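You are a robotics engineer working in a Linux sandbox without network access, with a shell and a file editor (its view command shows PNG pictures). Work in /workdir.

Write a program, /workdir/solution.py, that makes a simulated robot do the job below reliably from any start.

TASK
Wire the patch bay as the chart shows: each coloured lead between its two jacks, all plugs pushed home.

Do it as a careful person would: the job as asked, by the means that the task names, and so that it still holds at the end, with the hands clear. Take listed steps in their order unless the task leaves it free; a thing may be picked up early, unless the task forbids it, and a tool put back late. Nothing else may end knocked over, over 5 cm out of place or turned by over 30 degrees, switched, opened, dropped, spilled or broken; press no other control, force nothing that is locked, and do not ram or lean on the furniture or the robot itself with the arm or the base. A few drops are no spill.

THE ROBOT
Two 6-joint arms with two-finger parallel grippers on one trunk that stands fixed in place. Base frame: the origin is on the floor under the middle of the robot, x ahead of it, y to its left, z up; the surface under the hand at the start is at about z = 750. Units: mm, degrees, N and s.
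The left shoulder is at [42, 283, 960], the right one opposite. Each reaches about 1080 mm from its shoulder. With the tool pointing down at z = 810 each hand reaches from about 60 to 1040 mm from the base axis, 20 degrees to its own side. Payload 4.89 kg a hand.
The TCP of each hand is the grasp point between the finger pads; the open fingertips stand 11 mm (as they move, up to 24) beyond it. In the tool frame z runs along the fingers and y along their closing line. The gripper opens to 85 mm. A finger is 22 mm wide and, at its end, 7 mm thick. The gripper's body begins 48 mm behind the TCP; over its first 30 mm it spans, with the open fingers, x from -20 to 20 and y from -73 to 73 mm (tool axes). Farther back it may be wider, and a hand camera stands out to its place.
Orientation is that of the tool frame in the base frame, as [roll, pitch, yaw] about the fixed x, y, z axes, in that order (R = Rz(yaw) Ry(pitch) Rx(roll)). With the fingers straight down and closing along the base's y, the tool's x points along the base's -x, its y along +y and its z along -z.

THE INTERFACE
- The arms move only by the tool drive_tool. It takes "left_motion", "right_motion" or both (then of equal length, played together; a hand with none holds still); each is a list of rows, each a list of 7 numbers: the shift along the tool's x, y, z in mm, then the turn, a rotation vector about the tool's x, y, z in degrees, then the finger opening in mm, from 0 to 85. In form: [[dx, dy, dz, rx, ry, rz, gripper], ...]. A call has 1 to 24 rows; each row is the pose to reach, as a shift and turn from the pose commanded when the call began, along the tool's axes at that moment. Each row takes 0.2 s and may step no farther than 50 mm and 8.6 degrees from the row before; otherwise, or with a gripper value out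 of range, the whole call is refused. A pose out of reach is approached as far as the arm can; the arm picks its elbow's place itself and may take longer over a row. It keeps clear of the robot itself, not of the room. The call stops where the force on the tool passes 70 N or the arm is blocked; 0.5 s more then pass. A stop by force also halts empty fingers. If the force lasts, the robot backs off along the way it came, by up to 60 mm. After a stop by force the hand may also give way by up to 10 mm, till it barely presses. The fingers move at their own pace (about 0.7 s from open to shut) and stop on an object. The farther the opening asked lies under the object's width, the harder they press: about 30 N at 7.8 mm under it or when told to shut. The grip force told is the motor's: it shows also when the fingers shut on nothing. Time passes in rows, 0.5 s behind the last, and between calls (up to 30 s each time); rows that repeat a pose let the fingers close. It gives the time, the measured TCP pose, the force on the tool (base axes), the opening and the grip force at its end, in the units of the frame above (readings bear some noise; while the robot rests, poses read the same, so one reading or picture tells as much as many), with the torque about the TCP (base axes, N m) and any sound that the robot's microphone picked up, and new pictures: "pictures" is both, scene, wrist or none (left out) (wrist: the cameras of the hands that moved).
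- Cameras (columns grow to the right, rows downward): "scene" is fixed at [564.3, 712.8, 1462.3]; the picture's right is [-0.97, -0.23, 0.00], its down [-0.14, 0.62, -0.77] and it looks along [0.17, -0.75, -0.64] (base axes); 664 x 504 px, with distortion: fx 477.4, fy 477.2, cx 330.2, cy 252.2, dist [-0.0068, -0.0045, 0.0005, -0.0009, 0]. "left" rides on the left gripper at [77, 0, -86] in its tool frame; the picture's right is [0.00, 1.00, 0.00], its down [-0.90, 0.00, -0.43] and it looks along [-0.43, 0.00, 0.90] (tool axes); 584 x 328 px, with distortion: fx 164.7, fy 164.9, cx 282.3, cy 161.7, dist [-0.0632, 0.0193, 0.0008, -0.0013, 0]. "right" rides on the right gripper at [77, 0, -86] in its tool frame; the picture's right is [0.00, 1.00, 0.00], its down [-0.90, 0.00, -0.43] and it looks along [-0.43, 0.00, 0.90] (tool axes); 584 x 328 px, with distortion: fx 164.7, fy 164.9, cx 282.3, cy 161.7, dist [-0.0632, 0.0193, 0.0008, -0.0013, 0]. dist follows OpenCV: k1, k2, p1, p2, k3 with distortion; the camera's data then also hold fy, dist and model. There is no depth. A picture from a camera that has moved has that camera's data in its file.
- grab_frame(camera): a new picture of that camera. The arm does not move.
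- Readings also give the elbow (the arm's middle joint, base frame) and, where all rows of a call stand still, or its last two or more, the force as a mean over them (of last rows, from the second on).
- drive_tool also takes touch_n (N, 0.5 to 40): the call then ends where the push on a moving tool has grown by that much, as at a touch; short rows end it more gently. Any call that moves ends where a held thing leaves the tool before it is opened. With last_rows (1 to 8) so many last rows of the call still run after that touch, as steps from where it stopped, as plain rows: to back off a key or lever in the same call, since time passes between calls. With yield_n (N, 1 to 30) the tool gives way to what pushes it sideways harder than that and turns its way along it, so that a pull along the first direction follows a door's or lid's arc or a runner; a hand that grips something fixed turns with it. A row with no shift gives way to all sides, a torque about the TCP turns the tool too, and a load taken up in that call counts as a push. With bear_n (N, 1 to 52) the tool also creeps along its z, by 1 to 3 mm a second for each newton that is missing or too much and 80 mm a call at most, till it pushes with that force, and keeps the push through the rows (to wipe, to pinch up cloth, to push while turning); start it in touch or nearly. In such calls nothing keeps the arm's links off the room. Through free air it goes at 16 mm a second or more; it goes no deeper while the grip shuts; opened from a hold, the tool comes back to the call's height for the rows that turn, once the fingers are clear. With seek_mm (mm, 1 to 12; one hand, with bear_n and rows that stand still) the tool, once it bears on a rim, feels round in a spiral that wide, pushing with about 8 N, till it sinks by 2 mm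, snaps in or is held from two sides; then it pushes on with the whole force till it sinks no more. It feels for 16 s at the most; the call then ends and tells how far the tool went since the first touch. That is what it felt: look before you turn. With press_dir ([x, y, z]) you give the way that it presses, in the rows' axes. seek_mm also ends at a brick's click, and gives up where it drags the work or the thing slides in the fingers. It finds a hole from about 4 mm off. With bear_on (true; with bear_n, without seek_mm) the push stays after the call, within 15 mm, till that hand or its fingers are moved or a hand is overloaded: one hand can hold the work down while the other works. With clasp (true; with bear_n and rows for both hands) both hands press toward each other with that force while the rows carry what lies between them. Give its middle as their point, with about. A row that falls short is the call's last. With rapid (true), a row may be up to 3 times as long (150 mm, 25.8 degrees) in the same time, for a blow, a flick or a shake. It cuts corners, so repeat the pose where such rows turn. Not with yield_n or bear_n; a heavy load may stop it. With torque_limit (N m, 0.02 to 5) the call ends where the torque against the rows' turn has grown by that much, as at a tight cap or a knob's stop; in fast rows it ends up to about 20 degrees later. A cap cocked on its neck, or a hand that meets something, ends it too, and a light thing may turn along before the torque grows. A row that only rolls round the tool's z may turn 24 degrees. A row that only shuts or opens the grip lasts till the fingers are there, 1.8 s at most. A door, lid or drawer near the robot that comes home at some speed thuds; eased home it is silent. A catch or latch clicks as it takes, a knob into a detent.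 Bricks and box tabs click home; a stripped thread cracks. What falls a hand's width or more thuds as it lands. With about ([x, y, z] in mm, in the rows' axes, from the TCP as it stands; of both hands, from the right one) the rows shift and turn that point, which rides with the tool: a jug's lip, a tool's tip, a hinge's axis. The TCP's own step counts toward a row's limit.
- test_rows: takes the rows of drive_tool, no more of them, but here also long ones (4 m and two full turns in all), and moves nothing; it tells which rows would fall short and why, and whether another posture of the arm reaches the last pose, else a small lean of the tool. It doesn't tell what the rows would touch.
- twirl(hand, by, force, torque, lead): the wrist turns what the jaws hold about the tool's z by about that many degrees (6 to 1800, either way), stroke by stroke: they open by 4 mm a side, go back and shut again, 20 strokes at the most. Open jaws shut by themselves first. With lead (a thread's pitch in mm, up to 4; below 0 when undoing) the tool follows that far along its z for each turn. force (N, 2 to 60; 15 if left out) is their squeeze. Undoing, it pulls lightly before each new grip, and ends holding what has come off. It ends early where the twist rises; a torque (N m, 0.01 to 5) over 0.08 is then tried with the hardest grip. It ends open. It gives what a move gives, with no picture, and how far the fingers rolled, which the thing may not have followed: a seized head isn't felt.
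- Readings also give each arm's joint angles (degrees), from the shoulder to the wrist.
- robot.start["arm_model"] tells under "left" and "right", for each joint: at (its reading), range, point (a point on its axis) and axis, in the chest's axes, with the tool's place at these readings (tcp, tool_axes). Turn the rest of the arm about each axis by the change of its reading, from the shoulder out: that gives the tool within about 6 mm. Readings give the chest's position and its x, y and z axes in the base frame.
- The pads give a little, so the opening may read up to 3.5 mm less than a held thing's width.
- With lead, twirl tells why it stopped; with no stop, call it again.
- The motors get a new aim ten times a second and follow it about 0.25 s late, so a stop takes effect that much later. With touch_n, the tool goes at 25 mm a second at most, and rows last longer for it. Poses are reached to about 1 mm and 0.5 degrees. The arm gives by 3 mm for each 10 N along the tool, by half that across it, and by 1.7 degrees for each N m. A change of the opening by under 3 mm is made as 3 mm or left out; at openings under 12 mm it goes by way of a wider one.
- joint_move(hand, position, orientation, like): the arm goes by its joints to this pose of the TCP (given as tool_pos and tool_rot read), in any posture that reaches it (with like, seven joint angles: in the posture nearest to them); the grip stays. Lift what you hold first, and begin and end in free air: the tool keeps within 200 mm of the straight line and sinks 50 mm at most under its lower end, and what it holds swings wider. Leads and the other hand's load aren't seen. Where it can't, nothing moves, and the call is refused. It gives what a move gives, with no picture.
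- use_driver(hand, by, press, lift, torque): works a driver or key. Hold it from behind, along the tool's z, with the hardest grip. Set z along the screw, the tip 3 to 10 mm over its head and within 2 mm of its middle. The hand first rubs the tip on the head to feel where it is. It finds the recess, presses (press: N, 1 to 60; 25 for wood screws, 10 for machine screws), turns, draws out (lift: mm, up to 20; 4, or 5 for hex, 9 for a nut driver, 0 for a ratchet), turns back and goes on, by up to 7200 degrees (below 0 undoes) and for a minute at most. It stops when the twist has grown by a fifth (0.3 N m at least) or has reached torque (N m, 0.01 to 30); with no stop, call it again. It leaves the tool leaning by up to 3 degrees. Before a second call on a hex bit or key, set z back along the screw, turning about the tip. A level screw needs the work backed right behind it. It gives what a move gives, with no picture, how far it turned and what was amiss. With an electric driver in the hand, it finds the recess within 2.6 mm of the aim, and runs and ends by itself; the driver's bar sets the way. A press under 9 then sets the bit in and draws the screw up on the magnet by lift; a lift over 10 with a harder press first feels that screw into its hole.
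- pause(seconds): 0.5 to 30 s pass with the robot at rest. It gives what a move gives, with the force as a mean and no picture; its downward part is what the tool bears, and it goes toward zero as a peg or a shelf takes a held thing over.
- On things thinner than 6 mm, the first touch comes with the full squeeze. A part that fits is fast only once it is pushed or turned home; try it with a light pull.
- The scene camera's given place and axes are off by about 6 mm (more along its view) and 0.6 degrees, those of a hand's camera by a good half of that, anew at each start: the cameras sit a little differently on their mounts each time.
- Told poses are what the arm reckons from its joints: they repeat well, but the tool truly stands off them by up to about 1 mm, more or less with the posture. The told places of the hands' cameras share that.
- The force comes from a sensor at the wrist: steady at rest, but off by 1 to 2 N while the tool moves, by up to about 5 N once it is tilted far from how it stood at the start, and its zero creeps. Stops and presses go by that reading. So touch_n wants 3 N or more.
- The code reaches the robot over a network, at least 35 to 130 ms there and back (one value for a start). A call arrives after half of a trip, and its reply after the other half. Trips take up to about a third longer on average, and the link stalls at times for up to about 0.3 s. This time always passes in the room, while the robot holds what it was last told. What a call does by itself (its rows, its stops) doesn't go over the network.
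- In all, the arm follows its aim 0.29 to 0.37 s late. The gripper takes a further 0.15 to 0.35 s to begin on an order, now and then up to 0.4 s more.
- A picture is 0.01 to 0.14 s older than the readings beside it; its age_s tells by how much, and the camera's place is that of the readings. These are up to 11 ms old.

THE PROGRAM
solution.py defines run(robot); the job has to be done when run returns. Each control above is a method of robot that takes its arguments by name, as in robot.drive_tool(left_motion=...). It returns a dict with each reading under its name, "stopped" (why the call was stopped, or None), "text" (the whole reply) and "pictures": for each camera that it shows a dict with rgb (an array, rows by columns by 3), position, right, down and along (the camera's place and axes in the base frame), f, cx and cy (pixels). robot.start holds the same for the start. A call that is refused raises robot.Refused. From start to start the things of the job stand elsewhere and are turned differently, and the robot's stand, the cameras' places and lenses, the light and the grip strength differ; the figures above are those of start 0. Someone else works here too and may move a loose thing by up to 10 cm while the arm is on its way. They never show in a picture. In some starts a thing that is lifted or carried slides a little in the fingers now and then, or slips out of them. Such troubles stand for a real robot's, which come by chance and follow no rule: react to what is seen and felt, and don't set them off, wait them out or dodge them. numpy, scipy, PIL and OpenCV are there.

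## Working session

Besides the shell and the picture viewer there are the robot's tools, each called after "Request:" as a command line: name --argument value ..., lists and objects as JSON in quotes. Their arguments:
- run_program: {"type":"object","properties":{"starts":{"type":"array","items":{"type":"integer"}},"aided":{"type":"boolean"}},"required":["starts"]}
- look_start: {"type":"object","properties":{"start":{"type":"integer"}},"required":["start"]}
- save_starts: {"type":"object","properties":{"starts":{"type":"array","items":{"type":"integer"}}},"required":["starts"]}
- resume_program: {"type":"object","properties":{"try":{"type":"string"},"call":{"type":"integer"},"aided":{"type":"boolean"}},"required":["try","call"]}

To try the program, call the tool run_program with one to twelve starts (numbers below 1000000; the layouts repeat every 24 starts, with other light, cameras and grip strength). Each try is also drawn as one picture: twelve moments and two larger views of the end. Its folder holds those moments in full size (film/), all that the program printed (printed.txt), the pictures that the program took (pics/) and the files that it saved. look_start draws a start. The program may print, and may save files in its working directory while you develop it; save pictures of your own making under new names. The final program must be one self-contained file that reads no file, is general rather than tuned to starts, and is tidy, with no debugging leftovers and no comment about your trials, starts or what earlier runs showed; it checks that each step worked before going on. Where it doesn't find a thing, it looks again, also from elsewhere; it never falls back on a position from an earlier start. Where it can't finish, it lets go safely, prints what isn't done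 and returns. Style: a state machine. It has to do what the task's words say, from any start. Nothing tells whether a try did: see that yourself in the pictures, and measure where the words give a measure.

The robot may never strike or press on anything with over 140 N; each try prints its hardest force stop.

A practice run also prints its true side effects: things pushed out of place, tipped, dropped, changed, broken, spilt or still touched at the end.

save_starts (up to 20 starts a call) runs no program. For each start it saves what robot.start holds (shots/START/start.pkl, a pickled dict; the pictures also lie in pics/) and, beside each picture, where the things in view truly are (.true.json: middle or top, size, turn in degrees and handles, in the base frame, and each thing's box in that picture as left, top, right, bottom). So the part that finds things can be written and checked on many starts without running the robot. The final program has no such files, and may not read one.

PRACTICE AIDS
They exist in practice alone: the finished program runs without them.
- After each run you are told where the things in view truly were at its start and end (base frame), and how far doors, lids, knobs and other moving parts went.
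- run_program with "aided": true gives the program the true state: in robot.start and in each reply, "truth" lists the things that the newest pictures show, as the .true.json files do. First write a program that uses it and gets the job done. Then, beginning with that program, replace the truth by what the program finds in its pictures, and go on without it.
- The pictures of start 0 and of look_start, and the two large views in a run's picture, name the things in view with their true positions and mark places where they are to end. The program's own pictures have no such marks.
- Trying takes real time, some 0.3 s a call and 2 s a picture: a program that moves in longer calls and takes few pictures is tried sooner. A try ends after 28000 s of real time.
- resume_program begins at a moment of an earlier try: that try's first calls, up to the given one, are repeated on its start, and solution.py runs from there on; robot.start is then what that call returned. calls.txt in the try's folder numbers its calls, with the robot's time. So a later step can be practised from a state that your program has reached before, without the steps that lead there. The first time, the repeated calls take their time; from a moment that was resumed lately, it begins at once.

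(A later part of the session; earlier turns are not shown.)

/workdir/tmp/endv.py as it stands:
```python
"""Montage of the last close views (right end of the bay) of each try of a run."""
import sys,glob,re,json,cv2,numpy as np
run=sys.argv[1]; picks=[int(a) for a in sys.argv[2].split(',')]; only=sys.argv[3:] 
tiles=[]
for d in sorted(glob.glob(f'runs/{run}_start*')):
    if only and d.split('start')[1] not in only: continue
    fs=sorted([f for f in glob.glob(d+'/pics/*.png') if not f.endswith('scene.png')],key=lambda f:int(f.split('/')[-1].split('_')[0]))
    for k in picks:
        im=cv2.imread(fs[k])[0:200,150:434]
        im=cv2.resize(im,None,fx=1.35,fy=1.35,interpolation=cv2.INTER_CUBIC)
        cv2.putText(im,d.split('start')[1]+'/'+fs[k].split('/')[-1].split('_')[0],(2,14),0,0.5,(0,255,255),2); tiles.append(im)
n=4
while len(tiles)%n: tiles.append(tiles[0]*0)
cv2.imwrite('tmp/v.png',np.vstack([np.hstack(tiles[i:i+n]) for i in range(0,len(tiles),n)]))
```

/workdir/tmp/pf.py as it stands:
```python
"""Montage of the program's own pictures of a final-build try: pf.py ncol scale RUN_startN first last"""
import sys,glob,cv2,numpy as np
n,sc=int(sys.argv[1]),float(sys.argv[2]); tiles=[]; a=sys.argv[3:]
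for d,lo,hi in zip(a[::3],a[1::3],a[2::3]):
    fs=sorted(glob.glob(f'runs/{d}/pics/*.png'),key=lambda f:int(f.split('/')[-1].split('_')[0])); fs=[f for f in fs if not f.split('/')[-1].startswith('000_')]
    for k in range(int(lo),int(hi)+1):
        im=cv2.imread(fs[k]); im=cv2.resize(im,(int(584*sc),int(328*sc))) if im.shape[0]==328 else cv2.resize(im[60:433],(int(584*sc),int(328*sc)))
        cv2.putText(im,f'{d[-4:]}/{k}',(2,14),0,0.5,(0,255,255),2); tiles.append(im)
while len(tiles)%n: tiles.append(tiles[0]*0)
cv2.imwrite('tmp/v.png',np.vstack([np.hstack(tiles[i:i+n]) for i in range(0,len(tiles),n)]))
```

Request:
run_program --starts '[1048,1049,1050,1051,1052,1053,1054,1055,1056,1057,1058,1059]'

```text
start 1048: the program ran to its end; ended at 2472 s after 1061 calls; force stops 0; side effects: none; picture: runs/040_start1048/film.png
truly, at the start (base frame, mm): red lead middle [636.0, 165.0, 762.0]; red plug middle [642.0, 257.0, 757.0], turned 165.0 degrees; red plug middle [680.0, 248.0, 757.0], turned 166.0 degrees; blue lead middle [677.0, -497.0, 762.0]; blue plug middle [766.0, -523.0, 757.0], turned 62.0 degrees; blue plug middle [748.0, -558.0, 757.0], turned 62.0 degrees; yellow lead middle [798.0, -448.0, 762.0]; yellow plug middle [890.0, -455.0, 757.0], turned 74.0 degrees; yellow plug middle [880.0, -494.0, 757.0], turned 74.0 degrees; green lead middle [882.0, 302.0, 762.0]; green plug middle [790.0, 285.0, 757.0], turned -91.0 degrees; green plug middle [790.0, 325.0, 757.0], turned -91.0 degrees; white lead middle [934.0, 221.0, 762.0]; white plug middle [844.0, 201.0, 757.0], turned -89.0 degrees; white plug middle [842.0, 241.0, 757.0], turned -89.0 degrees; purple lead middle [820.0, -282.0, 762.0]
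truly, at the end (base frame, mm): red lead middle [867.0, 82.0, 900.0]; red plug middle [901.0, 94.0, 809.0], turned 44.0 degrees; red plug middle [830.0, 67.0, 809.0], turned 127.0 degrees; blue lead middle [866.0, 68.0, 896.0]; blue plug middle [893.0, 55.0, 809.0], turned 42.0 degrees; blue plug middle [838.0, 106.0, 809.0], turned 54.0 degrees; yellow lead middle [853.0, -2.0, 900.0]; yellow plug middle [885.0, 15.0, 809.0], turned 65.0 degrees; yellow plug middle [815.0, -11.0, 809.0], turned 60.0 degrees; green lead middle [846.0, -64.0, 898.0]; green plug middle [878.0, -24.0, 809.0], turned 59.0 degrees; green plug middle [799.0, -90.0, 809.0], turned 68.0 degrees; white lead middle [838.0, -63.0, 900.0]; white plug middle [870.0, -63.0, 809.0], turned 54.0 degrees; white plug middle [807.0, -50.0, 809.0], turned 61.0 degrees; purple lead middle [822.0, -162.0, 900.0]

start 1049: the program ran to its end; ended at 2754 s after 1143 calls; force stops 0; side effects: none; picture: runs/040_start1049/film.png
truly, at the start (base frame, mm): red lead middle [631.0, 42.0, 762.0]; red plug middle [621.0, 134.0, 757.0], turned 174.0 degrees; red plug middle [660.0, 131.0, 757.0], turned 174.0 degrees; blue lead middle [733.0, -641.0, 762.0]; blue plug middle [802.0, -579.0, 757.0], turned 120.0 degrees; blue plug middle [823.0, -613.0, 757.0], turned 120.0 degrees; yellow lead middle [807.0, -496.0, 762.0]; yellow plug middle [899.0, -487.0, 757.0], turned 84.0 degrees; yellow plug middle [896.0, -527.0, 757.0], turned 85.0 degrees; green lead middle [882.0, 252.0, 762.0]; green plug middle [790.0, 235.0, 757.0], turned -91.0 degrees; green plug middle [790.0, 275.0, 757.0], turned -91.0 degrees; white lead middle [866.0, 116.0, 758.0]; white plug middle [775.0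, 143.0, 757.0], turned -122.0 degrees; white plug middle [794.0, 178.0, 757.0], turned -119.0 degrees; purple lead middle [792.0, -433.0, 762.0]
truly, at the end (base frame, mm): red lead middle [888.0, 18.0, 899.0]; red plug middle [919.0, 34.0, 809.0], turned 46.0 degrees; red plug middle [846.0, 14.0, 809.0], turned 114.0 degrees; blue lead middle [879.0, 28.0, 898.0]; blue plug middle [908.0, -4.0, 809.0], turned 56.0 degrees; blue plug middle [857.0, 52.0, 809.0], turned 42.0 degrees; yellow lead middle [859.0, -39.0, 896.0]; yellow plug middle [897.0, -43.0, 809.0], turned 98.0 degrees; yellow plug middle [824.0, -63.0, 809.0], turned 65.0 degrees; green lead middle [850.0, -117.0, 898.0]; green plug middle [886.0, -81.0, 809.0], turned 48.0 degrees; green plug middle [803.0, -140.0, 809.0], turned 73.0 degrees; white lead middle [843.0, -111.0, 901.0]; white plug middle [875.0, -119.0, 809.0], turned 58.0 degrees; white plug middle [814.0, -102.0, 809.0], turned 57.0 degrees; purple lead middle [820.0, -215.0, 900.0]

start 1050: the program ran to its end; ended at 2632 s after 1145 calls; force stops 0; side effects: none; picture: runs/040_start1050/film.png
truly, at the start (base frame, mm): red lead middle [664.0, 45.0, 762.0]; red plug middle [671.0, 138.0, 757.0], turned 164.0 degrees; red plug middle [709.0, 128.0, 757.0], turned 164.0 degrees; blue lead middle [874.0, -473.0, 762.0]; blue plug middle [966.0, -460.0, 757.0], turned 86.0 degrees; blue plug middle [964.0, -500.0, 757.0], turned 87.0 degrees; yellow lead middle [765.0, -538.0, 762.0]; yellow plug middle [852.0, -507.0, 757.0], turned 98.0 degrees; yellow plug middle [859.0, -547.0, 757.0], turned 98.0 degrees; green lead middle [882.0, 252.0, 762.0]; green plug middle [790.0, 235.0, 757.0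], turned -91.0 degrees; green plug middle [790.0, 275.0, 757.0], turned -91.0 degrees; white lead middle [915.0, 100.0, 762.0]; white plug middle [824.0, 116.0, 757.0], turned -111.0 degrees; white plug middle [837.0, 153.0, 757.0], turned -110.0 degrees; purple lead middle [708.0, -450.0, 762.0]
truly, at the end (base frame, mm): red lead middle [822.0, -35.0, 899.0]; red plug middle [840.0, -5.0, 809.0], turned 68.0 degrees; red plug middle [786.0, -58.0, 809.0], turned 133.0 degrees; blue lead middle [813.0, -38.0, 899.0]; blue plug middle [849.0, -44.0, 809.0], turned 78.0 degrees; blue plug middle [778.0, -19.0, 809.0], turned 71.0 degrees; yellow lead middle [822.0, -103.0, 898.0]; yellow plug middle [858.0, -83.0, 809.0], turned 73.0 degrees; yellow plug middle [804.0, -136.0, 809.0], turned 25.0 degrees; green lead middle [854.0, -171.0, 898.0]; green plug middle [867.0, -122.0, 809.0], turned 83.0 degrees; green plug middle [822.0, -214.0, 809.0], turned 88.0 degrees; white lead middle [847.0, -174.0, 900.0]; white plug middle [876.0, -161.0, 809.0], turned 78.0 degrees; white plug middle [813.0, -175.0, 809.0], turned 83.0 degrees; purple lead middle [874.0, -272.0, 900.0]

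start 1051: the program ran to its end; ended at 3153 s after 1264 calls; force stops 0; side effects: none; picture: runs/040_start1051/film.png
truly, at the start (base frame, mm): red lead middle [654.0, 38.0, 762.0]; red plug middle [641.0, 130.0, 757.0], turned 176.0 degrees; red plug middle [681.0, 128.0, 757.0], turned 176.0 degrees; blue lead middle [882.0, -628.0, 762.0]; blue plug middle [960.0, -577.0, 757.0], turned 111.0 degrees; blue plug middle [975.0, -614.0, 757.0], turned 111.0 degrees; yellow lead middle [850.0, -519.0, 762.0]; yellow plug middle [937.0, -485.0, 757.0], turned 100.0 degrees; yellow plug middle [945.0, -524.0, 757.0], turned 100.0 degrees; green lead middle [882.0, 252.0, 762.0]; green plug middle [790.0, 235.0, 757.0], turned -91.0 degrees; green plug middle [790.0, 275.0, 757.0], turned -91.0 degrees; white lead middle [943.0, 215.0, 762.0]; white plug middle [875.0, 151.0, 757.0], turned -58.0 degrees; white plug middle [853.0, 184.0, 757.0], turned -58.0 degrees; purple lead middle [613.0, -395.0, 762.0]
truly, at the end (base frame, mm): red lead middle [817.0, 23.0, 898.0]; red plug middle [835.0, 50.0, 809.0], turned 65.0 degrees; red plug middle [781.0, -2.0, 809.0], turned -178.0 degrees; blue lead middle [802.0, 28.0, 898.0]; blue plug middle [843.0, 11.0, 809.0], turned 66.0 degrees; blue plug middle [772.0, 37.0, 809.0], turned 28.0 degrees; yellow lead middle [830.0, -57.0, 900.0]; yellow plug middle [852.0, -28.0, 809.0], turned 83.0 degrees; yellow plug middle [798.0, -81.0, 809.0], turned 88.0 degrees; green lead middle [847.0, -115.0, 898.0]; green plug middle [860.0, -67.0, 809.0], turned 88.0 degrees; green plug middle [815.0, -159.0, 809.0], turned 105.0 degrees; white lead middle [839.0, -119.0, 900.0]; white plug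 middle [869.0, -106.0, 809.0], turned 75.0 degrees; white plug middle [806.0, -120.0, 809.0], turned 87.0 degrees; purple lead middle [864.0, -216.0, 900.0]
Setback with the blue lead: stopped in row 2 (right hand): the force on the tool changed by as much as was asked; the commanded pose now lies on the row's line, as far along as the tool got
Setback with the blue lead: a cord holds the hand back
Setback with the blue lead: stopped in row 2 (right hand): the force on the tool changed by as much as was asked; the commanded pose now lies on the row's line, as far along as the tool got
Setback with the blue lead: a cord holds the hand back
Setback with the blue lead: stopped in row 3 (right hand): the force on the tool changed by as much as was asked; the commanded pose now lies on the row's line, as far along as the tool got
Setback with the blue lead: a cord holds the hand back
Setback with the blue lead: stopped in row 3 (right hand): the force on the tool changed by as much as was asked; the commanded pose now lies on the row's line, as far along as the tool got
Setback with the blue lead: a cord holds the hand back

start 1052: the program ran to its end; ended at 2793 s after 1163 calls; force stops 0; side effects: none; picture: runs/040_start1052/film.png
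truly, at the start (base frame, mm): red lead middle [724.0, 232.0, 762.0]; red plug middle [668.0, 306.0, 757.0], turned -154.0 degrees; red plug middle [704.0, 324.0, 757.0], turned -154.0 degrees; blue lead middle [892.0, -543.0, 762.0]; blue plug middle [979.0, -511.0, 757.0], turned 97.0 degrees; blue plug middle [985.0, -551.0, 757.0], turned 98.0 degrees; yellow lead middle [887.0, -391.0, 754.0]; yellow plug middle [980.0, -412.0, 757.0], turned 60.0 degrees; yellow plug middle [962.0, -447.0, 757.0], turned 60.0 degrees; green lead middle [932.0, 302.0, 762.0]; green plug middle [840.0, 285.0, 757.0], turned -91.0 degrees; green plug middle [840.0, 325.0, 757.0], turned -91.0 degrees; white lead middle [914.0, 208.0, 762.0]; white plug middle [853.0, 138.0, 757.0], turned -53.0 degrees; white plug middle [828.0, 169.0, 757.0], turned -53.0 degrees; purple lead middle [804.0, -331.0, 762.0]
truly, at the end (base frame, mm): red lead middle [875.0, 25.0, 900.0]; red plug middle [905.0, 43.0, 809.0], turned 67.0 degrees; red plug middle [841.0, 3.0, 809.0], turned 166.0 degrees; blue lead middle [875.0, 8.0, 894.0]; blue plug middle [905.0, 4.0, 809.0], turned 63.0 degrees; blue plug middle [841.0, 43.0, 809.0], turned 81.0 degrees; yellow lead middle [866.0, -46.0, 898.0]; yellow plug middle [905.0, -37.0, 809.0], turned 85.0 degrees; yellow plug middle [841.0, -77.0, 809.0], turned 93.0 degrees; green lead middle [883.0, -121.0, 898.0]; green plug middle [906.0, -77.0, 809.0], turned 73.0 degrees; green plug middle [842.0, -157.0, 809.0], turned 90.0 degrees; white lead middle [875.0, -123.0, 900.0]; white plug middle [906.0, -117.0, 809.0], turned 63.0 degrees; white plug middle [842.0, -117.0, 809.0], turned 78.0 degrees; purple lead middle [880.0, -224.0, 900.0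]

start 1053: the program ran to its end; ended at 2392 s after 1069 calls; force stops 0; side effects: none; picture: runs/040_start1053/film.png
truly, at the start (base frame, mm): red lead middle [674.0, 272.0, 762.0]; red plug middle [630.0, 354.0, 757.0], turned -163.0 degrees; red plug middle [668.0, 366.0, 757.0], turned -163.0 degrees; blue lead middle [852.0, -458.0, 762.0]; blue plug middle [942.0, -433.0, 757.0], turned 94.0 degrees; blue plug middle [945.0, -473.0, 757.0], turned 94.0 degrees; yellow lead middle [726.0, -403.0, 762.0]; yellow plug middle [817.0, -386.0, 757.0], turned 90.0 degrees; yellow plug middle [817.0, -426.0, 757.0], turned 90.0 degrees; green lead middle [882.0, 352.0, 762.0]; green plug middle [790.0, 335.0, 757.0], turned -91.0 degrees; green plug middle [790.0, 375.0, 757.0], turned -91.0 degrees; white lead middle [896.0, 212.0, 762.0]; white plug middle [809.0, 178.0, 757.0], turned -80.0 degrees; white plug middle [802.0, 217.0, 757.0], turned -80.0 degrees; purple lead middle [687.0, -356.0, 762.0]
truly, at the end (base frame, mm): red lead middle [815.0, 81.0, 900.0]; red plug middle [843.0, 101.0, 809.0], turned 66.0 degrees; red plug middle [783.0, 55.0, 809.0], turned 167.0 degrees; blue lead middle [819.0, 65.0, 895.0]; blue plug middle [847.0, 61.0, 809.0], turned 66.0 degrees; blue plug middle [780.0, 95.0, 809.0], turned 78.0 degrees; yellow lead middle [827.0, -6.0, 900.0]; yellow plug middle [851.0, 21.0, 809.0], turned 80.0 degrees; yellow plug middle [791.0, -25.0, 809.0], turned 78.0 degrees; green lead middle [828.0, -63.0, 899.0]; green plug middle [854.0, -19.0, 809.0], turned 88.0 degrees; green plug middle [798.0, -104.0, 809.0], turned 95.0 degrees; white lead middle [833.0, -69.0, 899.0]; white plug middle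 [858.0, -59.0, 809.0], turned 76.0 degrees; white plug middle [794.0, -65.0, 809.0], turned 84.0 degrees; purple lead middle [842.0, -169.0, 899.0]

start 1054: the program ran to its end; ended at 2710 s after 1178 calls; force stops 0; side effects: none; picture: runs/040_start1054/film.png
truly, at the start (base frame, mm): red lead middle [717.0, 201.0, 762.0]; red plug middle [671.0, 281.0, 757.0], turned -162.0 degrees; red plug middle [709.0, 295.0, 757.0], turned -162.0 degrees; blue lead middle [795.0, -517.0, 762.0]; blue plug middle [888.0, -519.0, 757.0], turned 78.0 degrees; blue plug middle [880.0, -559.0, 757.0], turned 78.0 degrees; yellow lead middle [768.0, -458.0, 762.0]; yellow plug middle [858.0, -436.0, 757.0], turned 93.0 degrees; yellow plug middle [861.0, -476.0, 757.0], turned 94.0 degrees; green lead middle [932.0, 302.0, 762.0]; green plug middle [840.0, 285.0, 757.0], turned -91.0 degrees; green plug middle [840.0, 325.0, 757.0], turned -91.0 degrees; white lead middle [1028.0, 183.0, 762.0]; white plug middle [943.0, 147.0, 757.0], turned -78.0 degrees; white plug middle [934.0, 186.0, 757.0], turned -78.0 degrees; purple lead middle [799.0, -294.0, 762.0]
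truly, at the end (base frame, mm): red lead middle [869.0, 26.0, 899.0]; red plug middle [892.0, 55.0, 809.0], turned 59.0 degrees; red plug middle [830.0, 13.0, 809.0], turned 87.0 degrees; blue lead middle [860.0, 27.0, 899.0]; blue plug middle [894.0, 15.0, 809.0], turned 56.0 degrees; blue plug middle [828.0, 52.0, 809.0], turned 55.0 degrees; yellow lead middle [870.0, -51.0, 900.0]; yellow plug middle [895.0, -25.0, 809.0], turned 72.0 degrees; yellow plug middle [833.0, -68.0, 809.0], turned 82.0 degrees; green lead middle [875.0, -111.0, 898.0]; green plug middle [897.0, -65.0, 809.0], turned 73.0 degrees; green plug middle [836.0, -147.0, 809.0], turned 79.0 degrees; white lead middle [866.0, -113.0, 900.0]; white plug middle [898.0, -105.0, 809.0], turned 60.0 degrees; white plug middle [834.0, -107.0, 809.0], turned 60.0 degrees; purple lead middle [874.0, -213.0, 900.0]

start 1055: the program ran to its end; ended at 2369 s after 1056 calls; force stops 0; side effects: none; picture: runs/040_start1055/film.png
truly, at the start (base frame, mm): red lead middle [714.0, 207.0, 762.0]; red plug middle [668.0, 288.0, 757.0], turned -161.0 degrees; red plug middle [705.0, 301.0, 757.0], turned -161.0 degrees; blue lead middle [662.0, -425.0, 762.0]; blue plug middle [748.0, -458.0, 757.0], turned 58.0 degrees; blue plug middle [728.0, -492.0, 757.0], turned 58.0 degrees; yellow lead middle [775.0, -403.0, 762.0]; yellow plug middle [867.0, -417.0, 757.0], turned 70.0 degrees; yellow plug middle [853.0, -455.0, 757.0], turned 70.0 degrees; green lead middle [884.0, 347.0, 762.0]; green plug middle [790.0, 335.0, 757.0], turned -97.0 degrees; green plug middle [799.0, 398.0, 757.0], turned -103.0 degrees; white lead middle [923.0, 280.0, 762.0]; white plug middle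 [833.0, 257.0, 757.0], turned -87.0 degrees; white plug middle [830.0, 297.0, 757.0], turned -87.0 degrees; purple lead middle [753.0, -271.0, 762.0]
truly, at the end (base frame, mm): red lead middle [864.0, 131.0, 900.0]; red plug middle [894.0, 152.0, 809.0], turned 61.0 degrees; red plug middle [834.0, 106.0, 809.0], turned 135.0 degrees; blue lead middle [868.0, 117.0, 897.0]; blue plug middle [898.0, 112.0, 809.0], turned 55.0 degrees; blue plug middle [831.0, 146.0, 809.0], turned 62.0 degrees; yellow lead middle [877.0, 44.0, 900.0]; yellow plug middle [902.0, 72.0, 809.0], turned 74.0 degrees; yellow plug middle [842.0, 26.0, 809.0], turned 77.0 degrees; green lead middle [878.0, -11.0, 899.0]; green plug middle [905.0, 32.0, 809.0], turned 82.0 degrees; green plug middle [849.0, -53.0, 809.0], turned 91.0 degrees; white lead middle [885.0, -21.0, 899.0]; white plug middle [909.0, -7.0, 809.0], turned 59.0 degrees; white plug middle [846.0, -13.0, 809.0], turned 74.0 degrees; purple lead middle [891.0, -116.0, 900.0]

start 1056: the program ran to its end; ended at 2604 s after 1143 calls; force stops 0; side effects: none; picture: runs/040_start1056/film.png
truly, at the start (base frame, mm): red lead middle [697.0, 156.0, 762.0]; red plug middle [645.0, 232.0, 757.0], turned -157.0 degrees; red plug middle [681.0, 249.0, 757.0], turned -156.0 degrees; blue lead middle [847.0, -541.0, 756.0]; blue plug middle [940.0, -553.0, 757.0], turned 68.0 degrees; blue plug middle [927.0, -591.0, 757.0], turned 71.0 degrees; yellow lead middle [735.0, -526.0, 762.0]; yellow plug middle [820.0, -491.0, 757.0], turned 102.0 degrees; yellow plug middle [830.0, -523.0, 760.0], turned 96.0 degrees; green lead middle [882.0, 252.0, 762.0]; green plug middle [790.0, 235.0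, 757.0], turned -91.0 degrees; green plug middle [790.0, 275.0, 757.0], turned -91.0 degrees; white lead middle [865.0, 190.0, 762.0]; white plug middle [785.0, 143.0, 757.0], turned -71.0 degrees; white plug middle [771.0, 180.0, 757.0], turned -71.0 degrees; purple lead middle [631.0, -415.0, 762.0]
truly, at the end (base frame, mm): red lead middle [885.0, 18.0, 900.0]; red plug middle [923.0, 25.0, 809.0], turned 34.0 degrees; red plug middle [851.0, 2.0, 809.0], turned 91.0 degrees; blue lead middle [885.0, 6.0, 900.0]; blue plug middle [914.0, -13.0, 809.0], turned 59.0 degrees; blue plug middle [861.0, 40.0, 809.0], turned 42.0 degrees; yellow lead middle [871.0, -70.0, 900.0]; yellow plug middle [904.0, -52.0, 809.0], turned 56.0 degrees; yellow plug middle [832.0, -76.0, 809.0], turned 50.0 degrees; green lead middle [862.0, -129.0, 898.0]; green plug middle [895.0, -91.0, 809.0], turned 62.0 degrees; green plug middle [814.0, -154.0, 809.0], turned 81.0 degrees; white lead middle [854.0, -129.0, 900.0]; white plug middle [885.0, -130.0, 809.0], turned 65.0 degrees; white plug middle [823.0, -115.0, 809.0], turned 69.0 degrees; purple lead middle [834.0, -228.0, 900.0]
Setback with the blue lead: the lead hangs the wrong way round

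start 1057: the program ran to its end; ended at 2307 s after 1033 calls; force stops 0; side effects: none; picture: runs/040_start1057/film.png
truly, at the start (base frame, mm): red lead middle [651.0, 119.0, 762.0]; red plug middle [690.0, 203.0, 757.0], turned 144.0 degrees; red plug middle [722.0, 180.0, 757.0], turned 144.0 degrees; blue lead middle [916.0, -446.0, 754.0]; blue plug middle [1007.0, -470.0, 757.0], turned 59.0 degrees; blue plug middle [989.0, -506.0, 757.0], turned 64.0 degrees; yellow lead middle [807.0, -459.0, 762.0]; yellow plug middle [897.0, -435.0, 757.0], turned 117.0 degrees; yellow plug middle [900.0, -475.0, 757.0], turned 85.0 degrees; green lead middle [919.0, 322.0, 762.0]; green plug middle [837.0, 286.0, 757.0], turned -77.0 degrees; green plug middle [828.0, 298.0, 757.0], turned -63.0 degrees; white lead middle [895.0, 188.0, 762.0]; white plug middle [803.0, 191.0, 757.0], turned -103.0 degrees; white plug middle [811.0, 230.0, 757.0], turned -103.0 degrees; purple lead middle [671.0, -344.0, 762.0]
truly, at the end (base frame, mm): red lead middle [899.0, 28.0, 899.0]; red plug middle [926.0, 50.0, 809.0], turned 58.0 degrees; red plug middle [858.0, 19.0, 809.0], turned 118.0 degrees; blue lead middle [895.0, 40.0, 900.0]; blue plug middle [921.0, 11.0, 809.0], turned 85.0 degrees; blue plug middle [863.0, 58.0, 809.0], turned 78.0 degrees; yellow lead middle [883.0, -50.0, 900.0]; yellow plug middle [916.0, -29.0, 809.0], turned 57.0 degrees; yellow plug middle [847.0, -60.0, 809.0], turned 47.0 degrees; green lead middle [882.0, -110.0, 898.0]; green plug middle [911.0, -69.0, 809.0], turned 63.0 degrees; green plug middle [837.0, -140.0, 809.0], turned 66.0 degrees; white lead middle [876.0, -110.0, 900.0]; white plug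 middle [906.0, -108.0, 809.0], turned 69.0 degrees; white plug middle [842.0, -100.0, 809.0], turned 79.0 degrees; purple lead middle [865.0, -210.0, 900.0]

start 1058: the program ran to its end; ended at 2584 s after 1138 calls; force stops 0; side effects: none; picture: runs/040_start1058/film.png
truly, at the start (base frame, mm): red lead middle [660.0, 152.0, 762.0]; red plug middle [641.0, 243.0, 757.0], turned 180.0 degrees; red plug middle [681.0, 244.0, 757.0], turned 180.0 degrees; blue lead middle [836.0, -457.0, 762.0]; blue plug middle [928.0, -450.0, 757.0], turned 82.0 degrees; blue plug middle [923.0, -490.0, 757.0], turned 82.0 degrees; yellow lead middle [834.0, -360.0, 755.0]; yellow plug middle [928.0, -365.0, 757.0], turned 73.0 degrees; yellow plug middle [919.0, -405.0, 757.0], turned 74.0 degrees; green lead middle [805.0, 350.0, 760.0]; green plug middle [713.0, 370.0, 757.0], turned -114.0 degrees; green plug middle [731.0, 411.0, 759.0], turned -126.0 degrees; white lead middle [943.0, 185.0, 762.0]; white plug middle [851.0, 203.0, 757.0], turned -112.0 degrees; white plug middle [865.0, 240.0, 757.0], turned -112.0 degrees; purple lead middle [724.0, -364.0, 762.0]
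truly, at the end (base frame, mm): red lead middle [837.0, 61.0, 900.0]; red plug middle [865.0, 83.0, 809.0], turned 74.0 degrees; red plug middle [810.0, 32.0, 809.0], turned 169.0 degrees; blue lead middle [844.0, 47.0, 896.0]; blue plug middle [873.0, 44.0, 809.0], turned 72.0 degrees; blue plug middle [803.0, 71.0, 809.0], turned 78.0 degrees; yellow lead middle [850.0, -16.0, 900.0]; yellow plug middle [880.0, 4.0, 809.0], turned 82.0 degrees; yellow plug middle [824.0, -47.0, 809.0], turned 56.0 degrees; green lead middle [874.0, -84.0, 898.0]; green plug middle [887.0, -35.0, 809.0], turned 74.0 degrees; green plug middle [839.0, -125.0, 809.0], turned 100.0 degrees; white lead middle [866.0, -86.0, 900.0]; white plug middle [895.0, -74.0, 809.0], turned 73.0 degrees; white plug middle [832.0, -86.0, 809.0], turned 84.0 degrees; purple lead middle [886.0, -183.0, 900.0]

start 1059: the program ran to its end; ended at 2666 s after 1101 calls; force stops 0; side effects: none; picture: runs/040_start1059/film.png
truly, at the start (base frame, mm): red lead middle [279.0, 574.0, 762.0]; red plug middle [228.0, 651.0, 757.0], turned -158.0 degrees; red plug middle [265.0, 666.0, 757.0], turned -157.0 degrees; blue lead middle [921.0, 194.0, 762.0]; blue plug middle [945.0, 284.0, 757.0], turned 153.0 degrees; blue plug middle [981.0, 266.0, 757.0], turned 153.0 degrees; yellow lead middle [810.0, 245.0, 762.0]; yellow plug middle [863.0, 320.0, 757.0], turned 133.0 degrees; yellow plug middle [891.0, 292.0, 757.0], turned 133.0 degrees; green lead middle [375.0, 872.0, 762.0]; green plug middle [322.0, 796.0, 757.0], turned -46.0 degrees; green plug middle [294.0, 824.0, 757.0], turned -46.0 degrees; white lead middle [398.0, 815.0, 761.0]; white plug middle [377.0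, 724.0, 757.0], turned -23.0 degrees; white plug middle [340.0, 739.0, 757.0], turned -23.0 degrees; purple lead middle [798.0, 309.0, 762.0]
truly, at the end (base frame, mm): red lead middle [562.0, 646.0, 899.0]; red plug middle [557.0, 610.0, 809.0], turned 2.0 degrees; red plug middle [582.0, 680.0, 809.0], turned -65.0 degrees; blue lead middle [575.0, 640.0, 897.0]; blue plug middle [607.0, 649.0, 809.0], turned 126.0 degrees; blue plug middle [532.0, 641.0, 809.0], turned 123.0 degrees; yellow lead middle [626.0, 581.0, 900.0]; yellow plug middle [632.0, 618.0, 809.0], turned 120.0 degrees; yellow plug middle [607.0, 547.0, 809.0], turned 110.0 degrees; green lead middle [668.0, 538.0, 897.0]; green plug middle [657.0, 587.0, 809.0], turned 121.0 degrees; green plug middle [657.0, 485.0, 809.0], turned 142.0 degrees; white lead middle [663.0, 532.0, 900.0]; white plug middle [682.0, 556.0, 809.0], turned 111.0 degrees; white plug middle [632.0, 516.0, 809.0], turned 125.0 degrees; purple lead middle [727.0, 456.0, 900.0]
Setback with the blue lead: a cord holds the hand back
Setback with the green lead: no free way was found
Setback with the green lead: no free way was found
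```

```bash
cd /workdir; python3 tmp/endv.py 040 -4,-3 1048 1049 1050 1051 1052 1053; cp tmp/v.png tmp/v1.png; python3 tmp/endv.py 040 -4,-3 1054 1055 1056 1057 1058 1059; cp tmp/v.png tmp/v2.png
python3 - <<'E'
import cv2,glob,numpy as np
tiles=[]
for d in sorted(glob.glob('runs/039_start*')+glob.glob('runs/040_start*')):
    f=sorted(glob.glob(d+'/film/*.png'))[-1]
    im=cv2.resize(cv2.imread(f)[:, 55:585],(318,240),interpolation=cv2.INTER_AREA); cv2.putText(im,d[-4:],(2,14),0,0.5,(0,255,255),2); tiles.append(im)
cv2.imwrite('tmp/v3.png',np.vstack([np.hstack(tiles[i:i+6]) for i in range(0,24,6)]))
E
cmp solution.py runs/040_start1059/solution.py && cmp solution.py runs/039_start1036/solution.py && echo same
```

```text
same
```

View /workdir/tmp/v1.png

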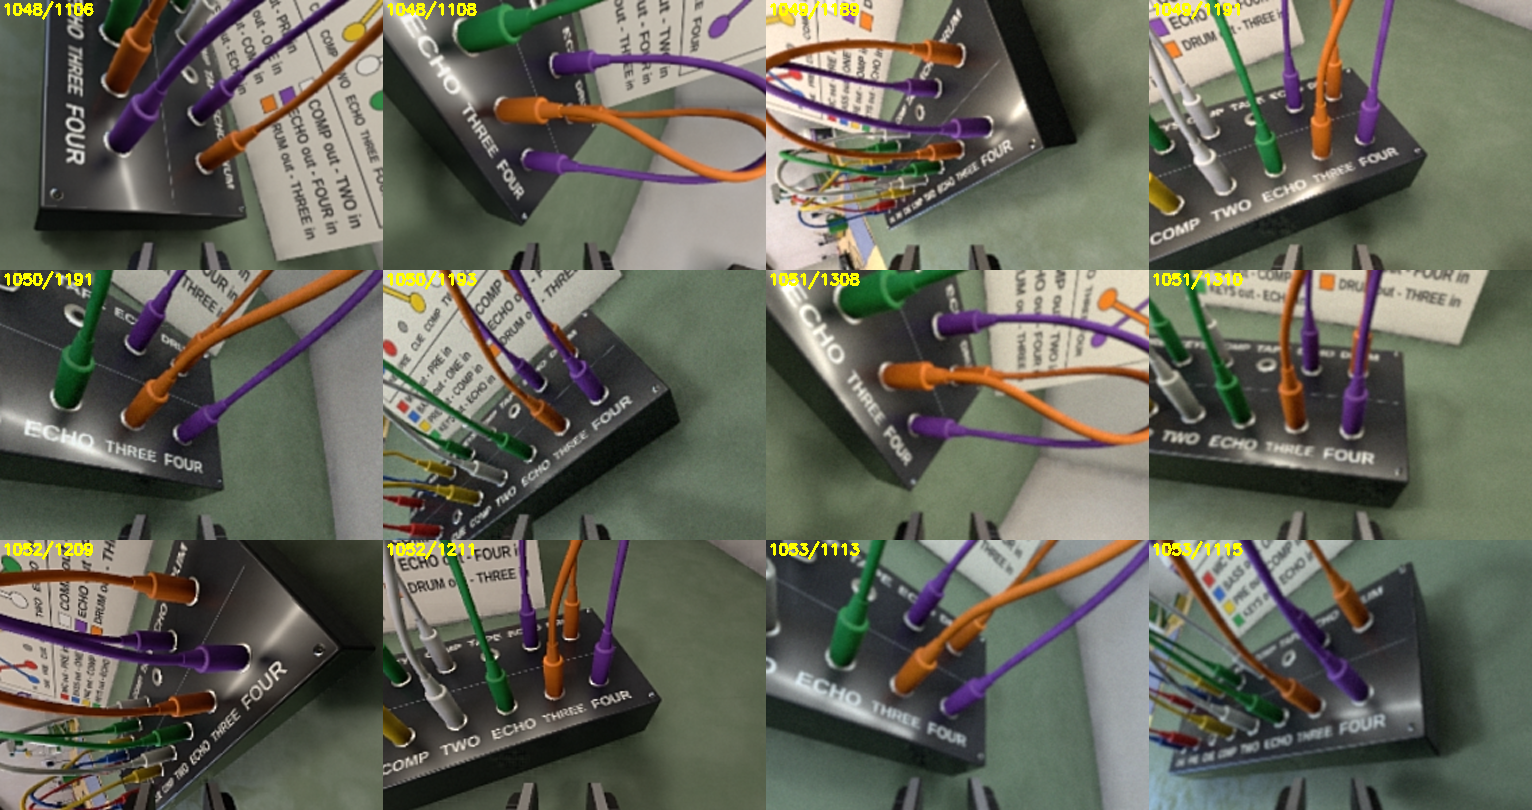

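View /workdir/tmp/v2.png

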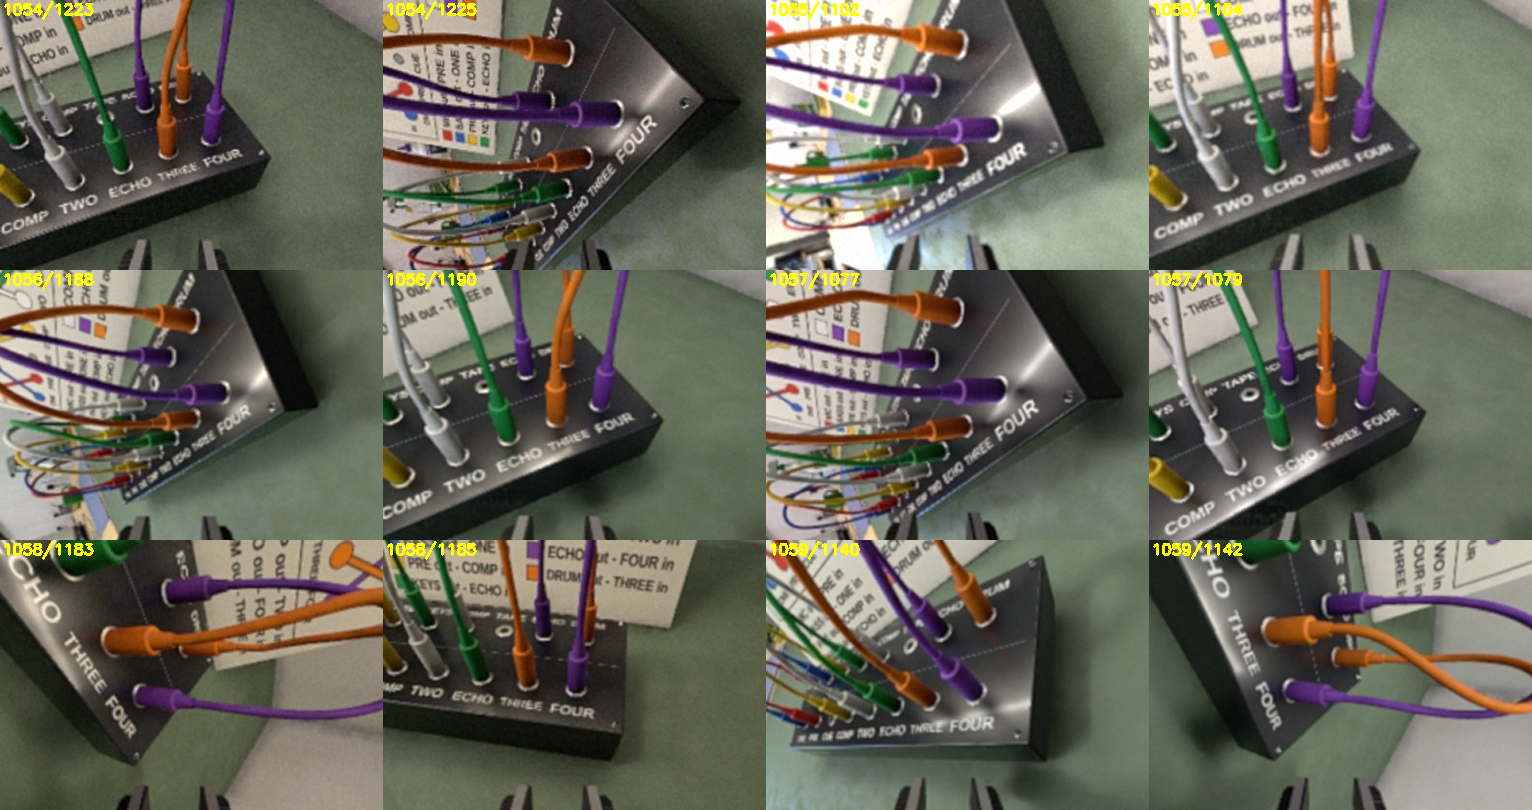

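View /workdir/tmp/v3.png

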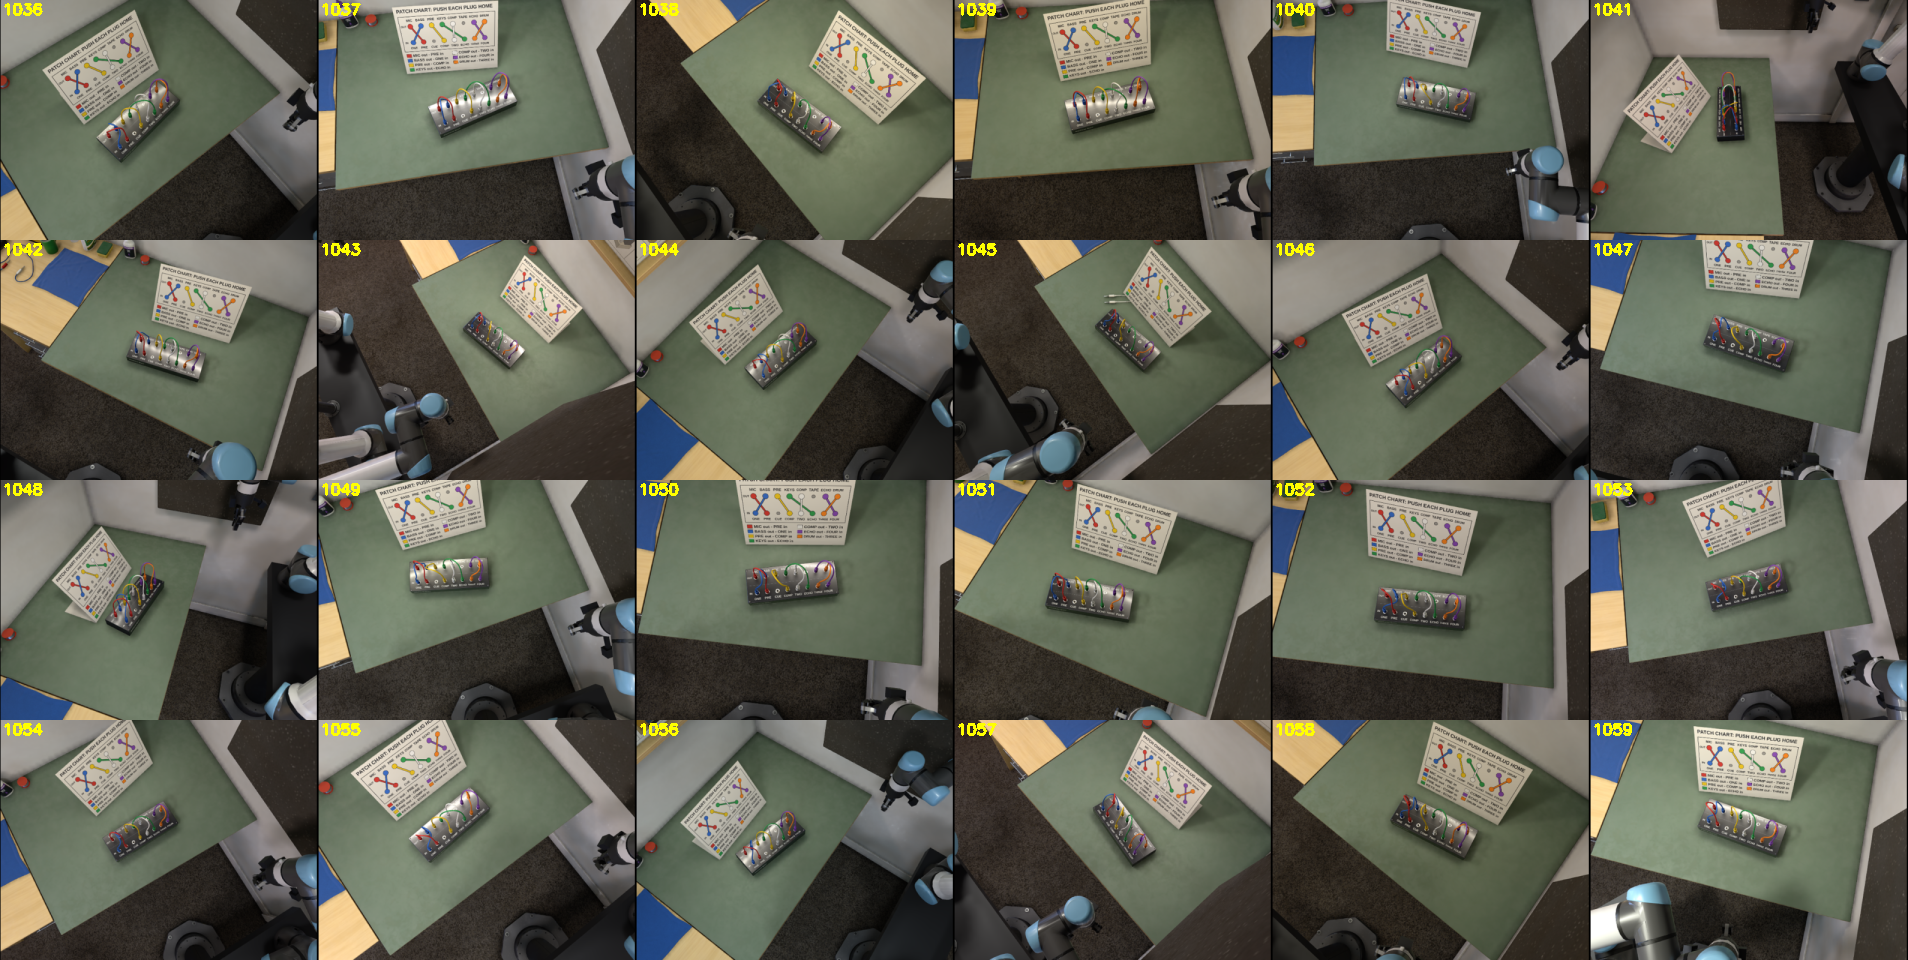

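```bash
cd /workdir && ls runs/040_start1051/pics | grep png | sort -t_ -k1,1n | sed -n '4,90p' | tr '\n' ' '; python3 tmp/pf.py 4 0.66 040_start1051 25 52
```

```text
006_scene.png 007_scene.png 008_scene.png 010_right.png 014_right.png 016_right.png 019_right.png 023_right.png 027_scene.png 028_scene.png 032_left.png 036_left.png 038_left.png 041_left.png 045_left.png 049_scene.png 050_scene.png 052_right.png 055_right.png 058_right.png 061_right.png 073_right.png 074_scene.png 077_right.png 078_scene.png 081_right.png 120_scene.png 123_left.png 126_left.png 128_left.png 132_scene.png 134_right.png 136_right.png 139_right.png 141_right.png 156_right.png 158_right.png 160_right.png 163_right.png 172_right.png 173_scene.png 176_right.png 177_scene.png 187_right.png 192_right.png 193_scene.png 207_right.png 211_right.png 212_scene.png 228_right.png 262_scene.png 264_right.png 266_right.png 269_right.png 271_scene.png 273_right.png 275_right.png 277_right.png 280_scene.png 282_right.png 284_right.png 286_right.png 290_right.png 304_scene.png 306_right.png 308_right.png 310_right.png 314_right.png 329_scene.png 331_right.png 333_right.png 335_right.png 339_right.png 353_scene.png 355_right.png 357_right.png 359_right.png 363_right.png 377_scene.png 379_left.png 381_left.png 383_left.png 386_left.png 401_scene.png 404_right.png 406_right.png 408_right.png 
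```

View /workdir/tmp/v.png

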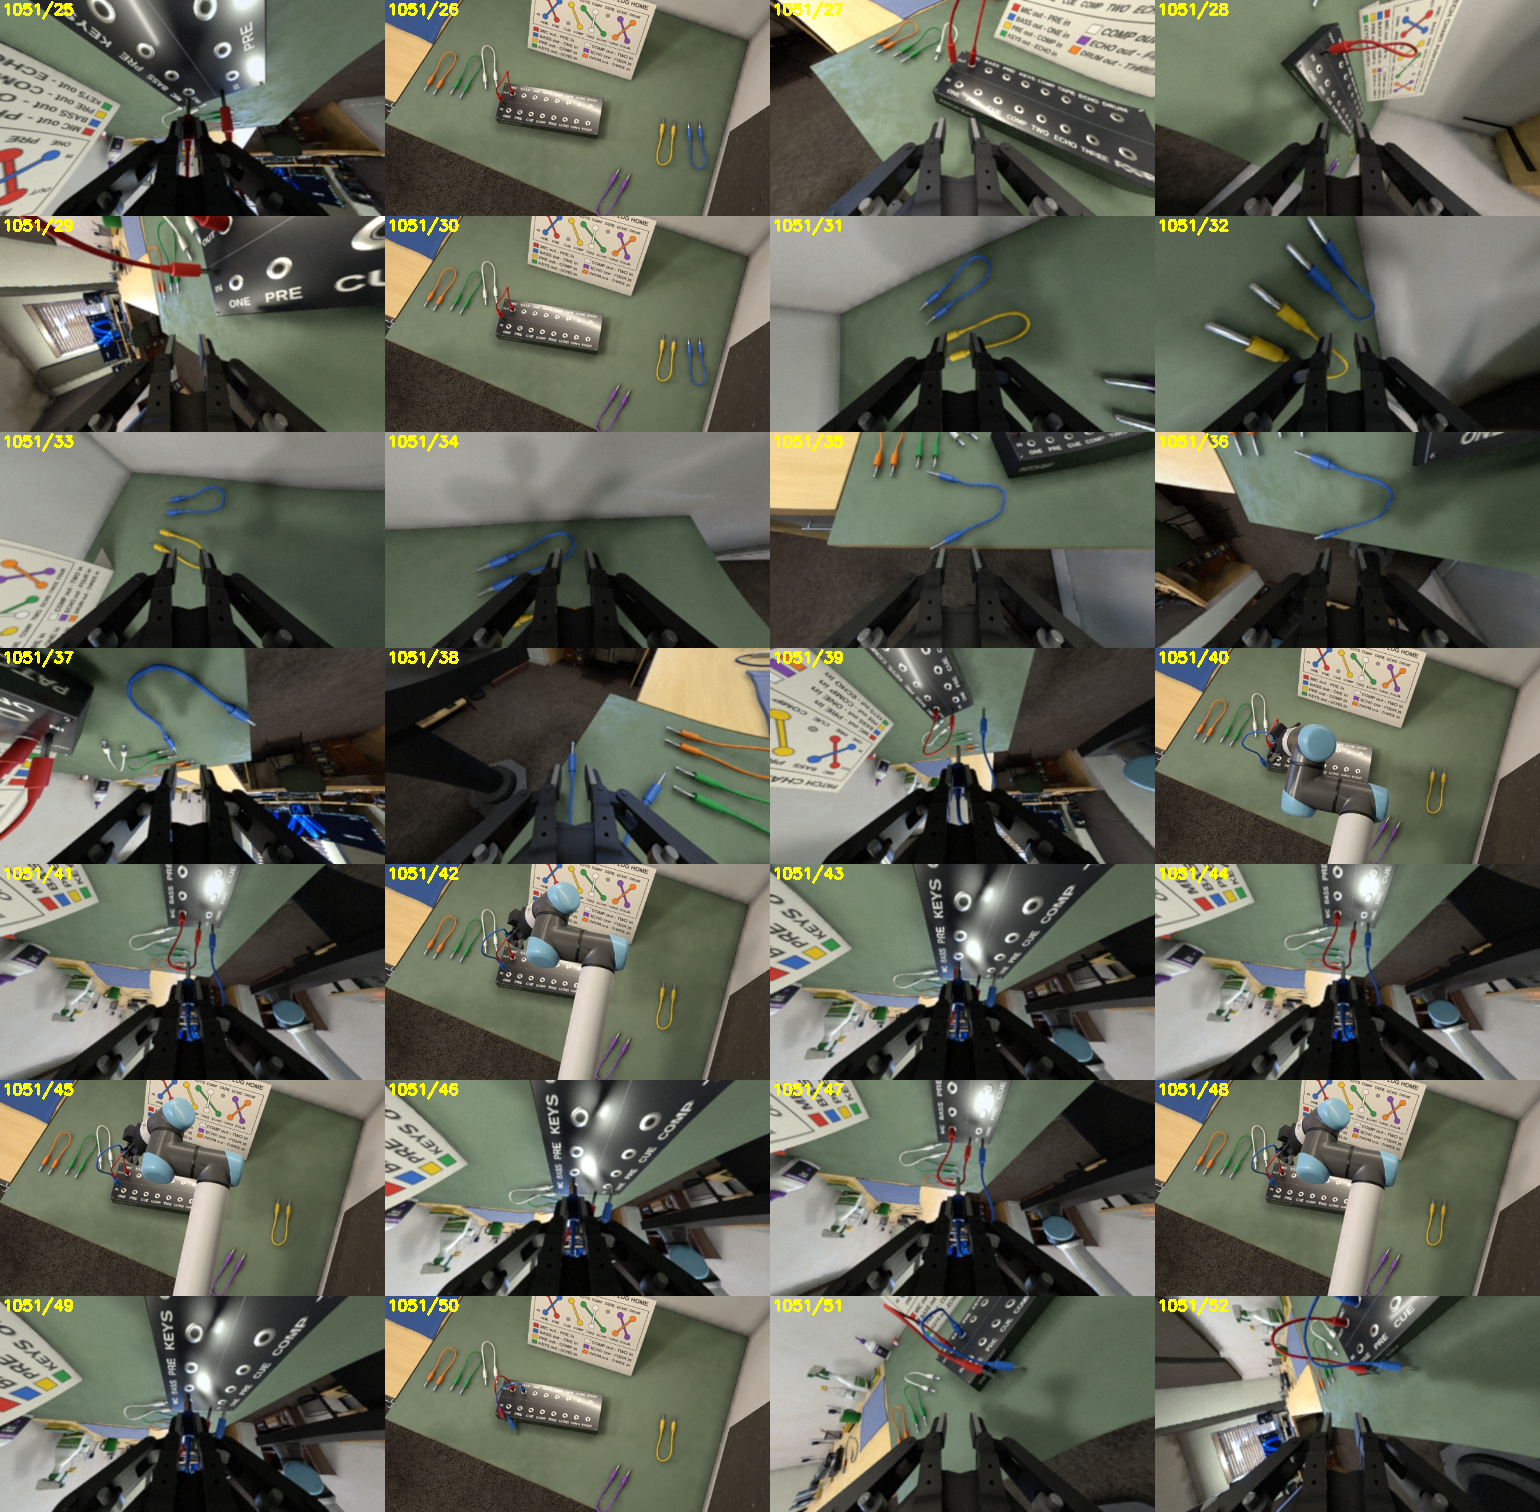

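```bash
cd /workdir && python3 tmp/pf.py 4 0.66 040_start1051 55 86
```

```text
(no output)
```

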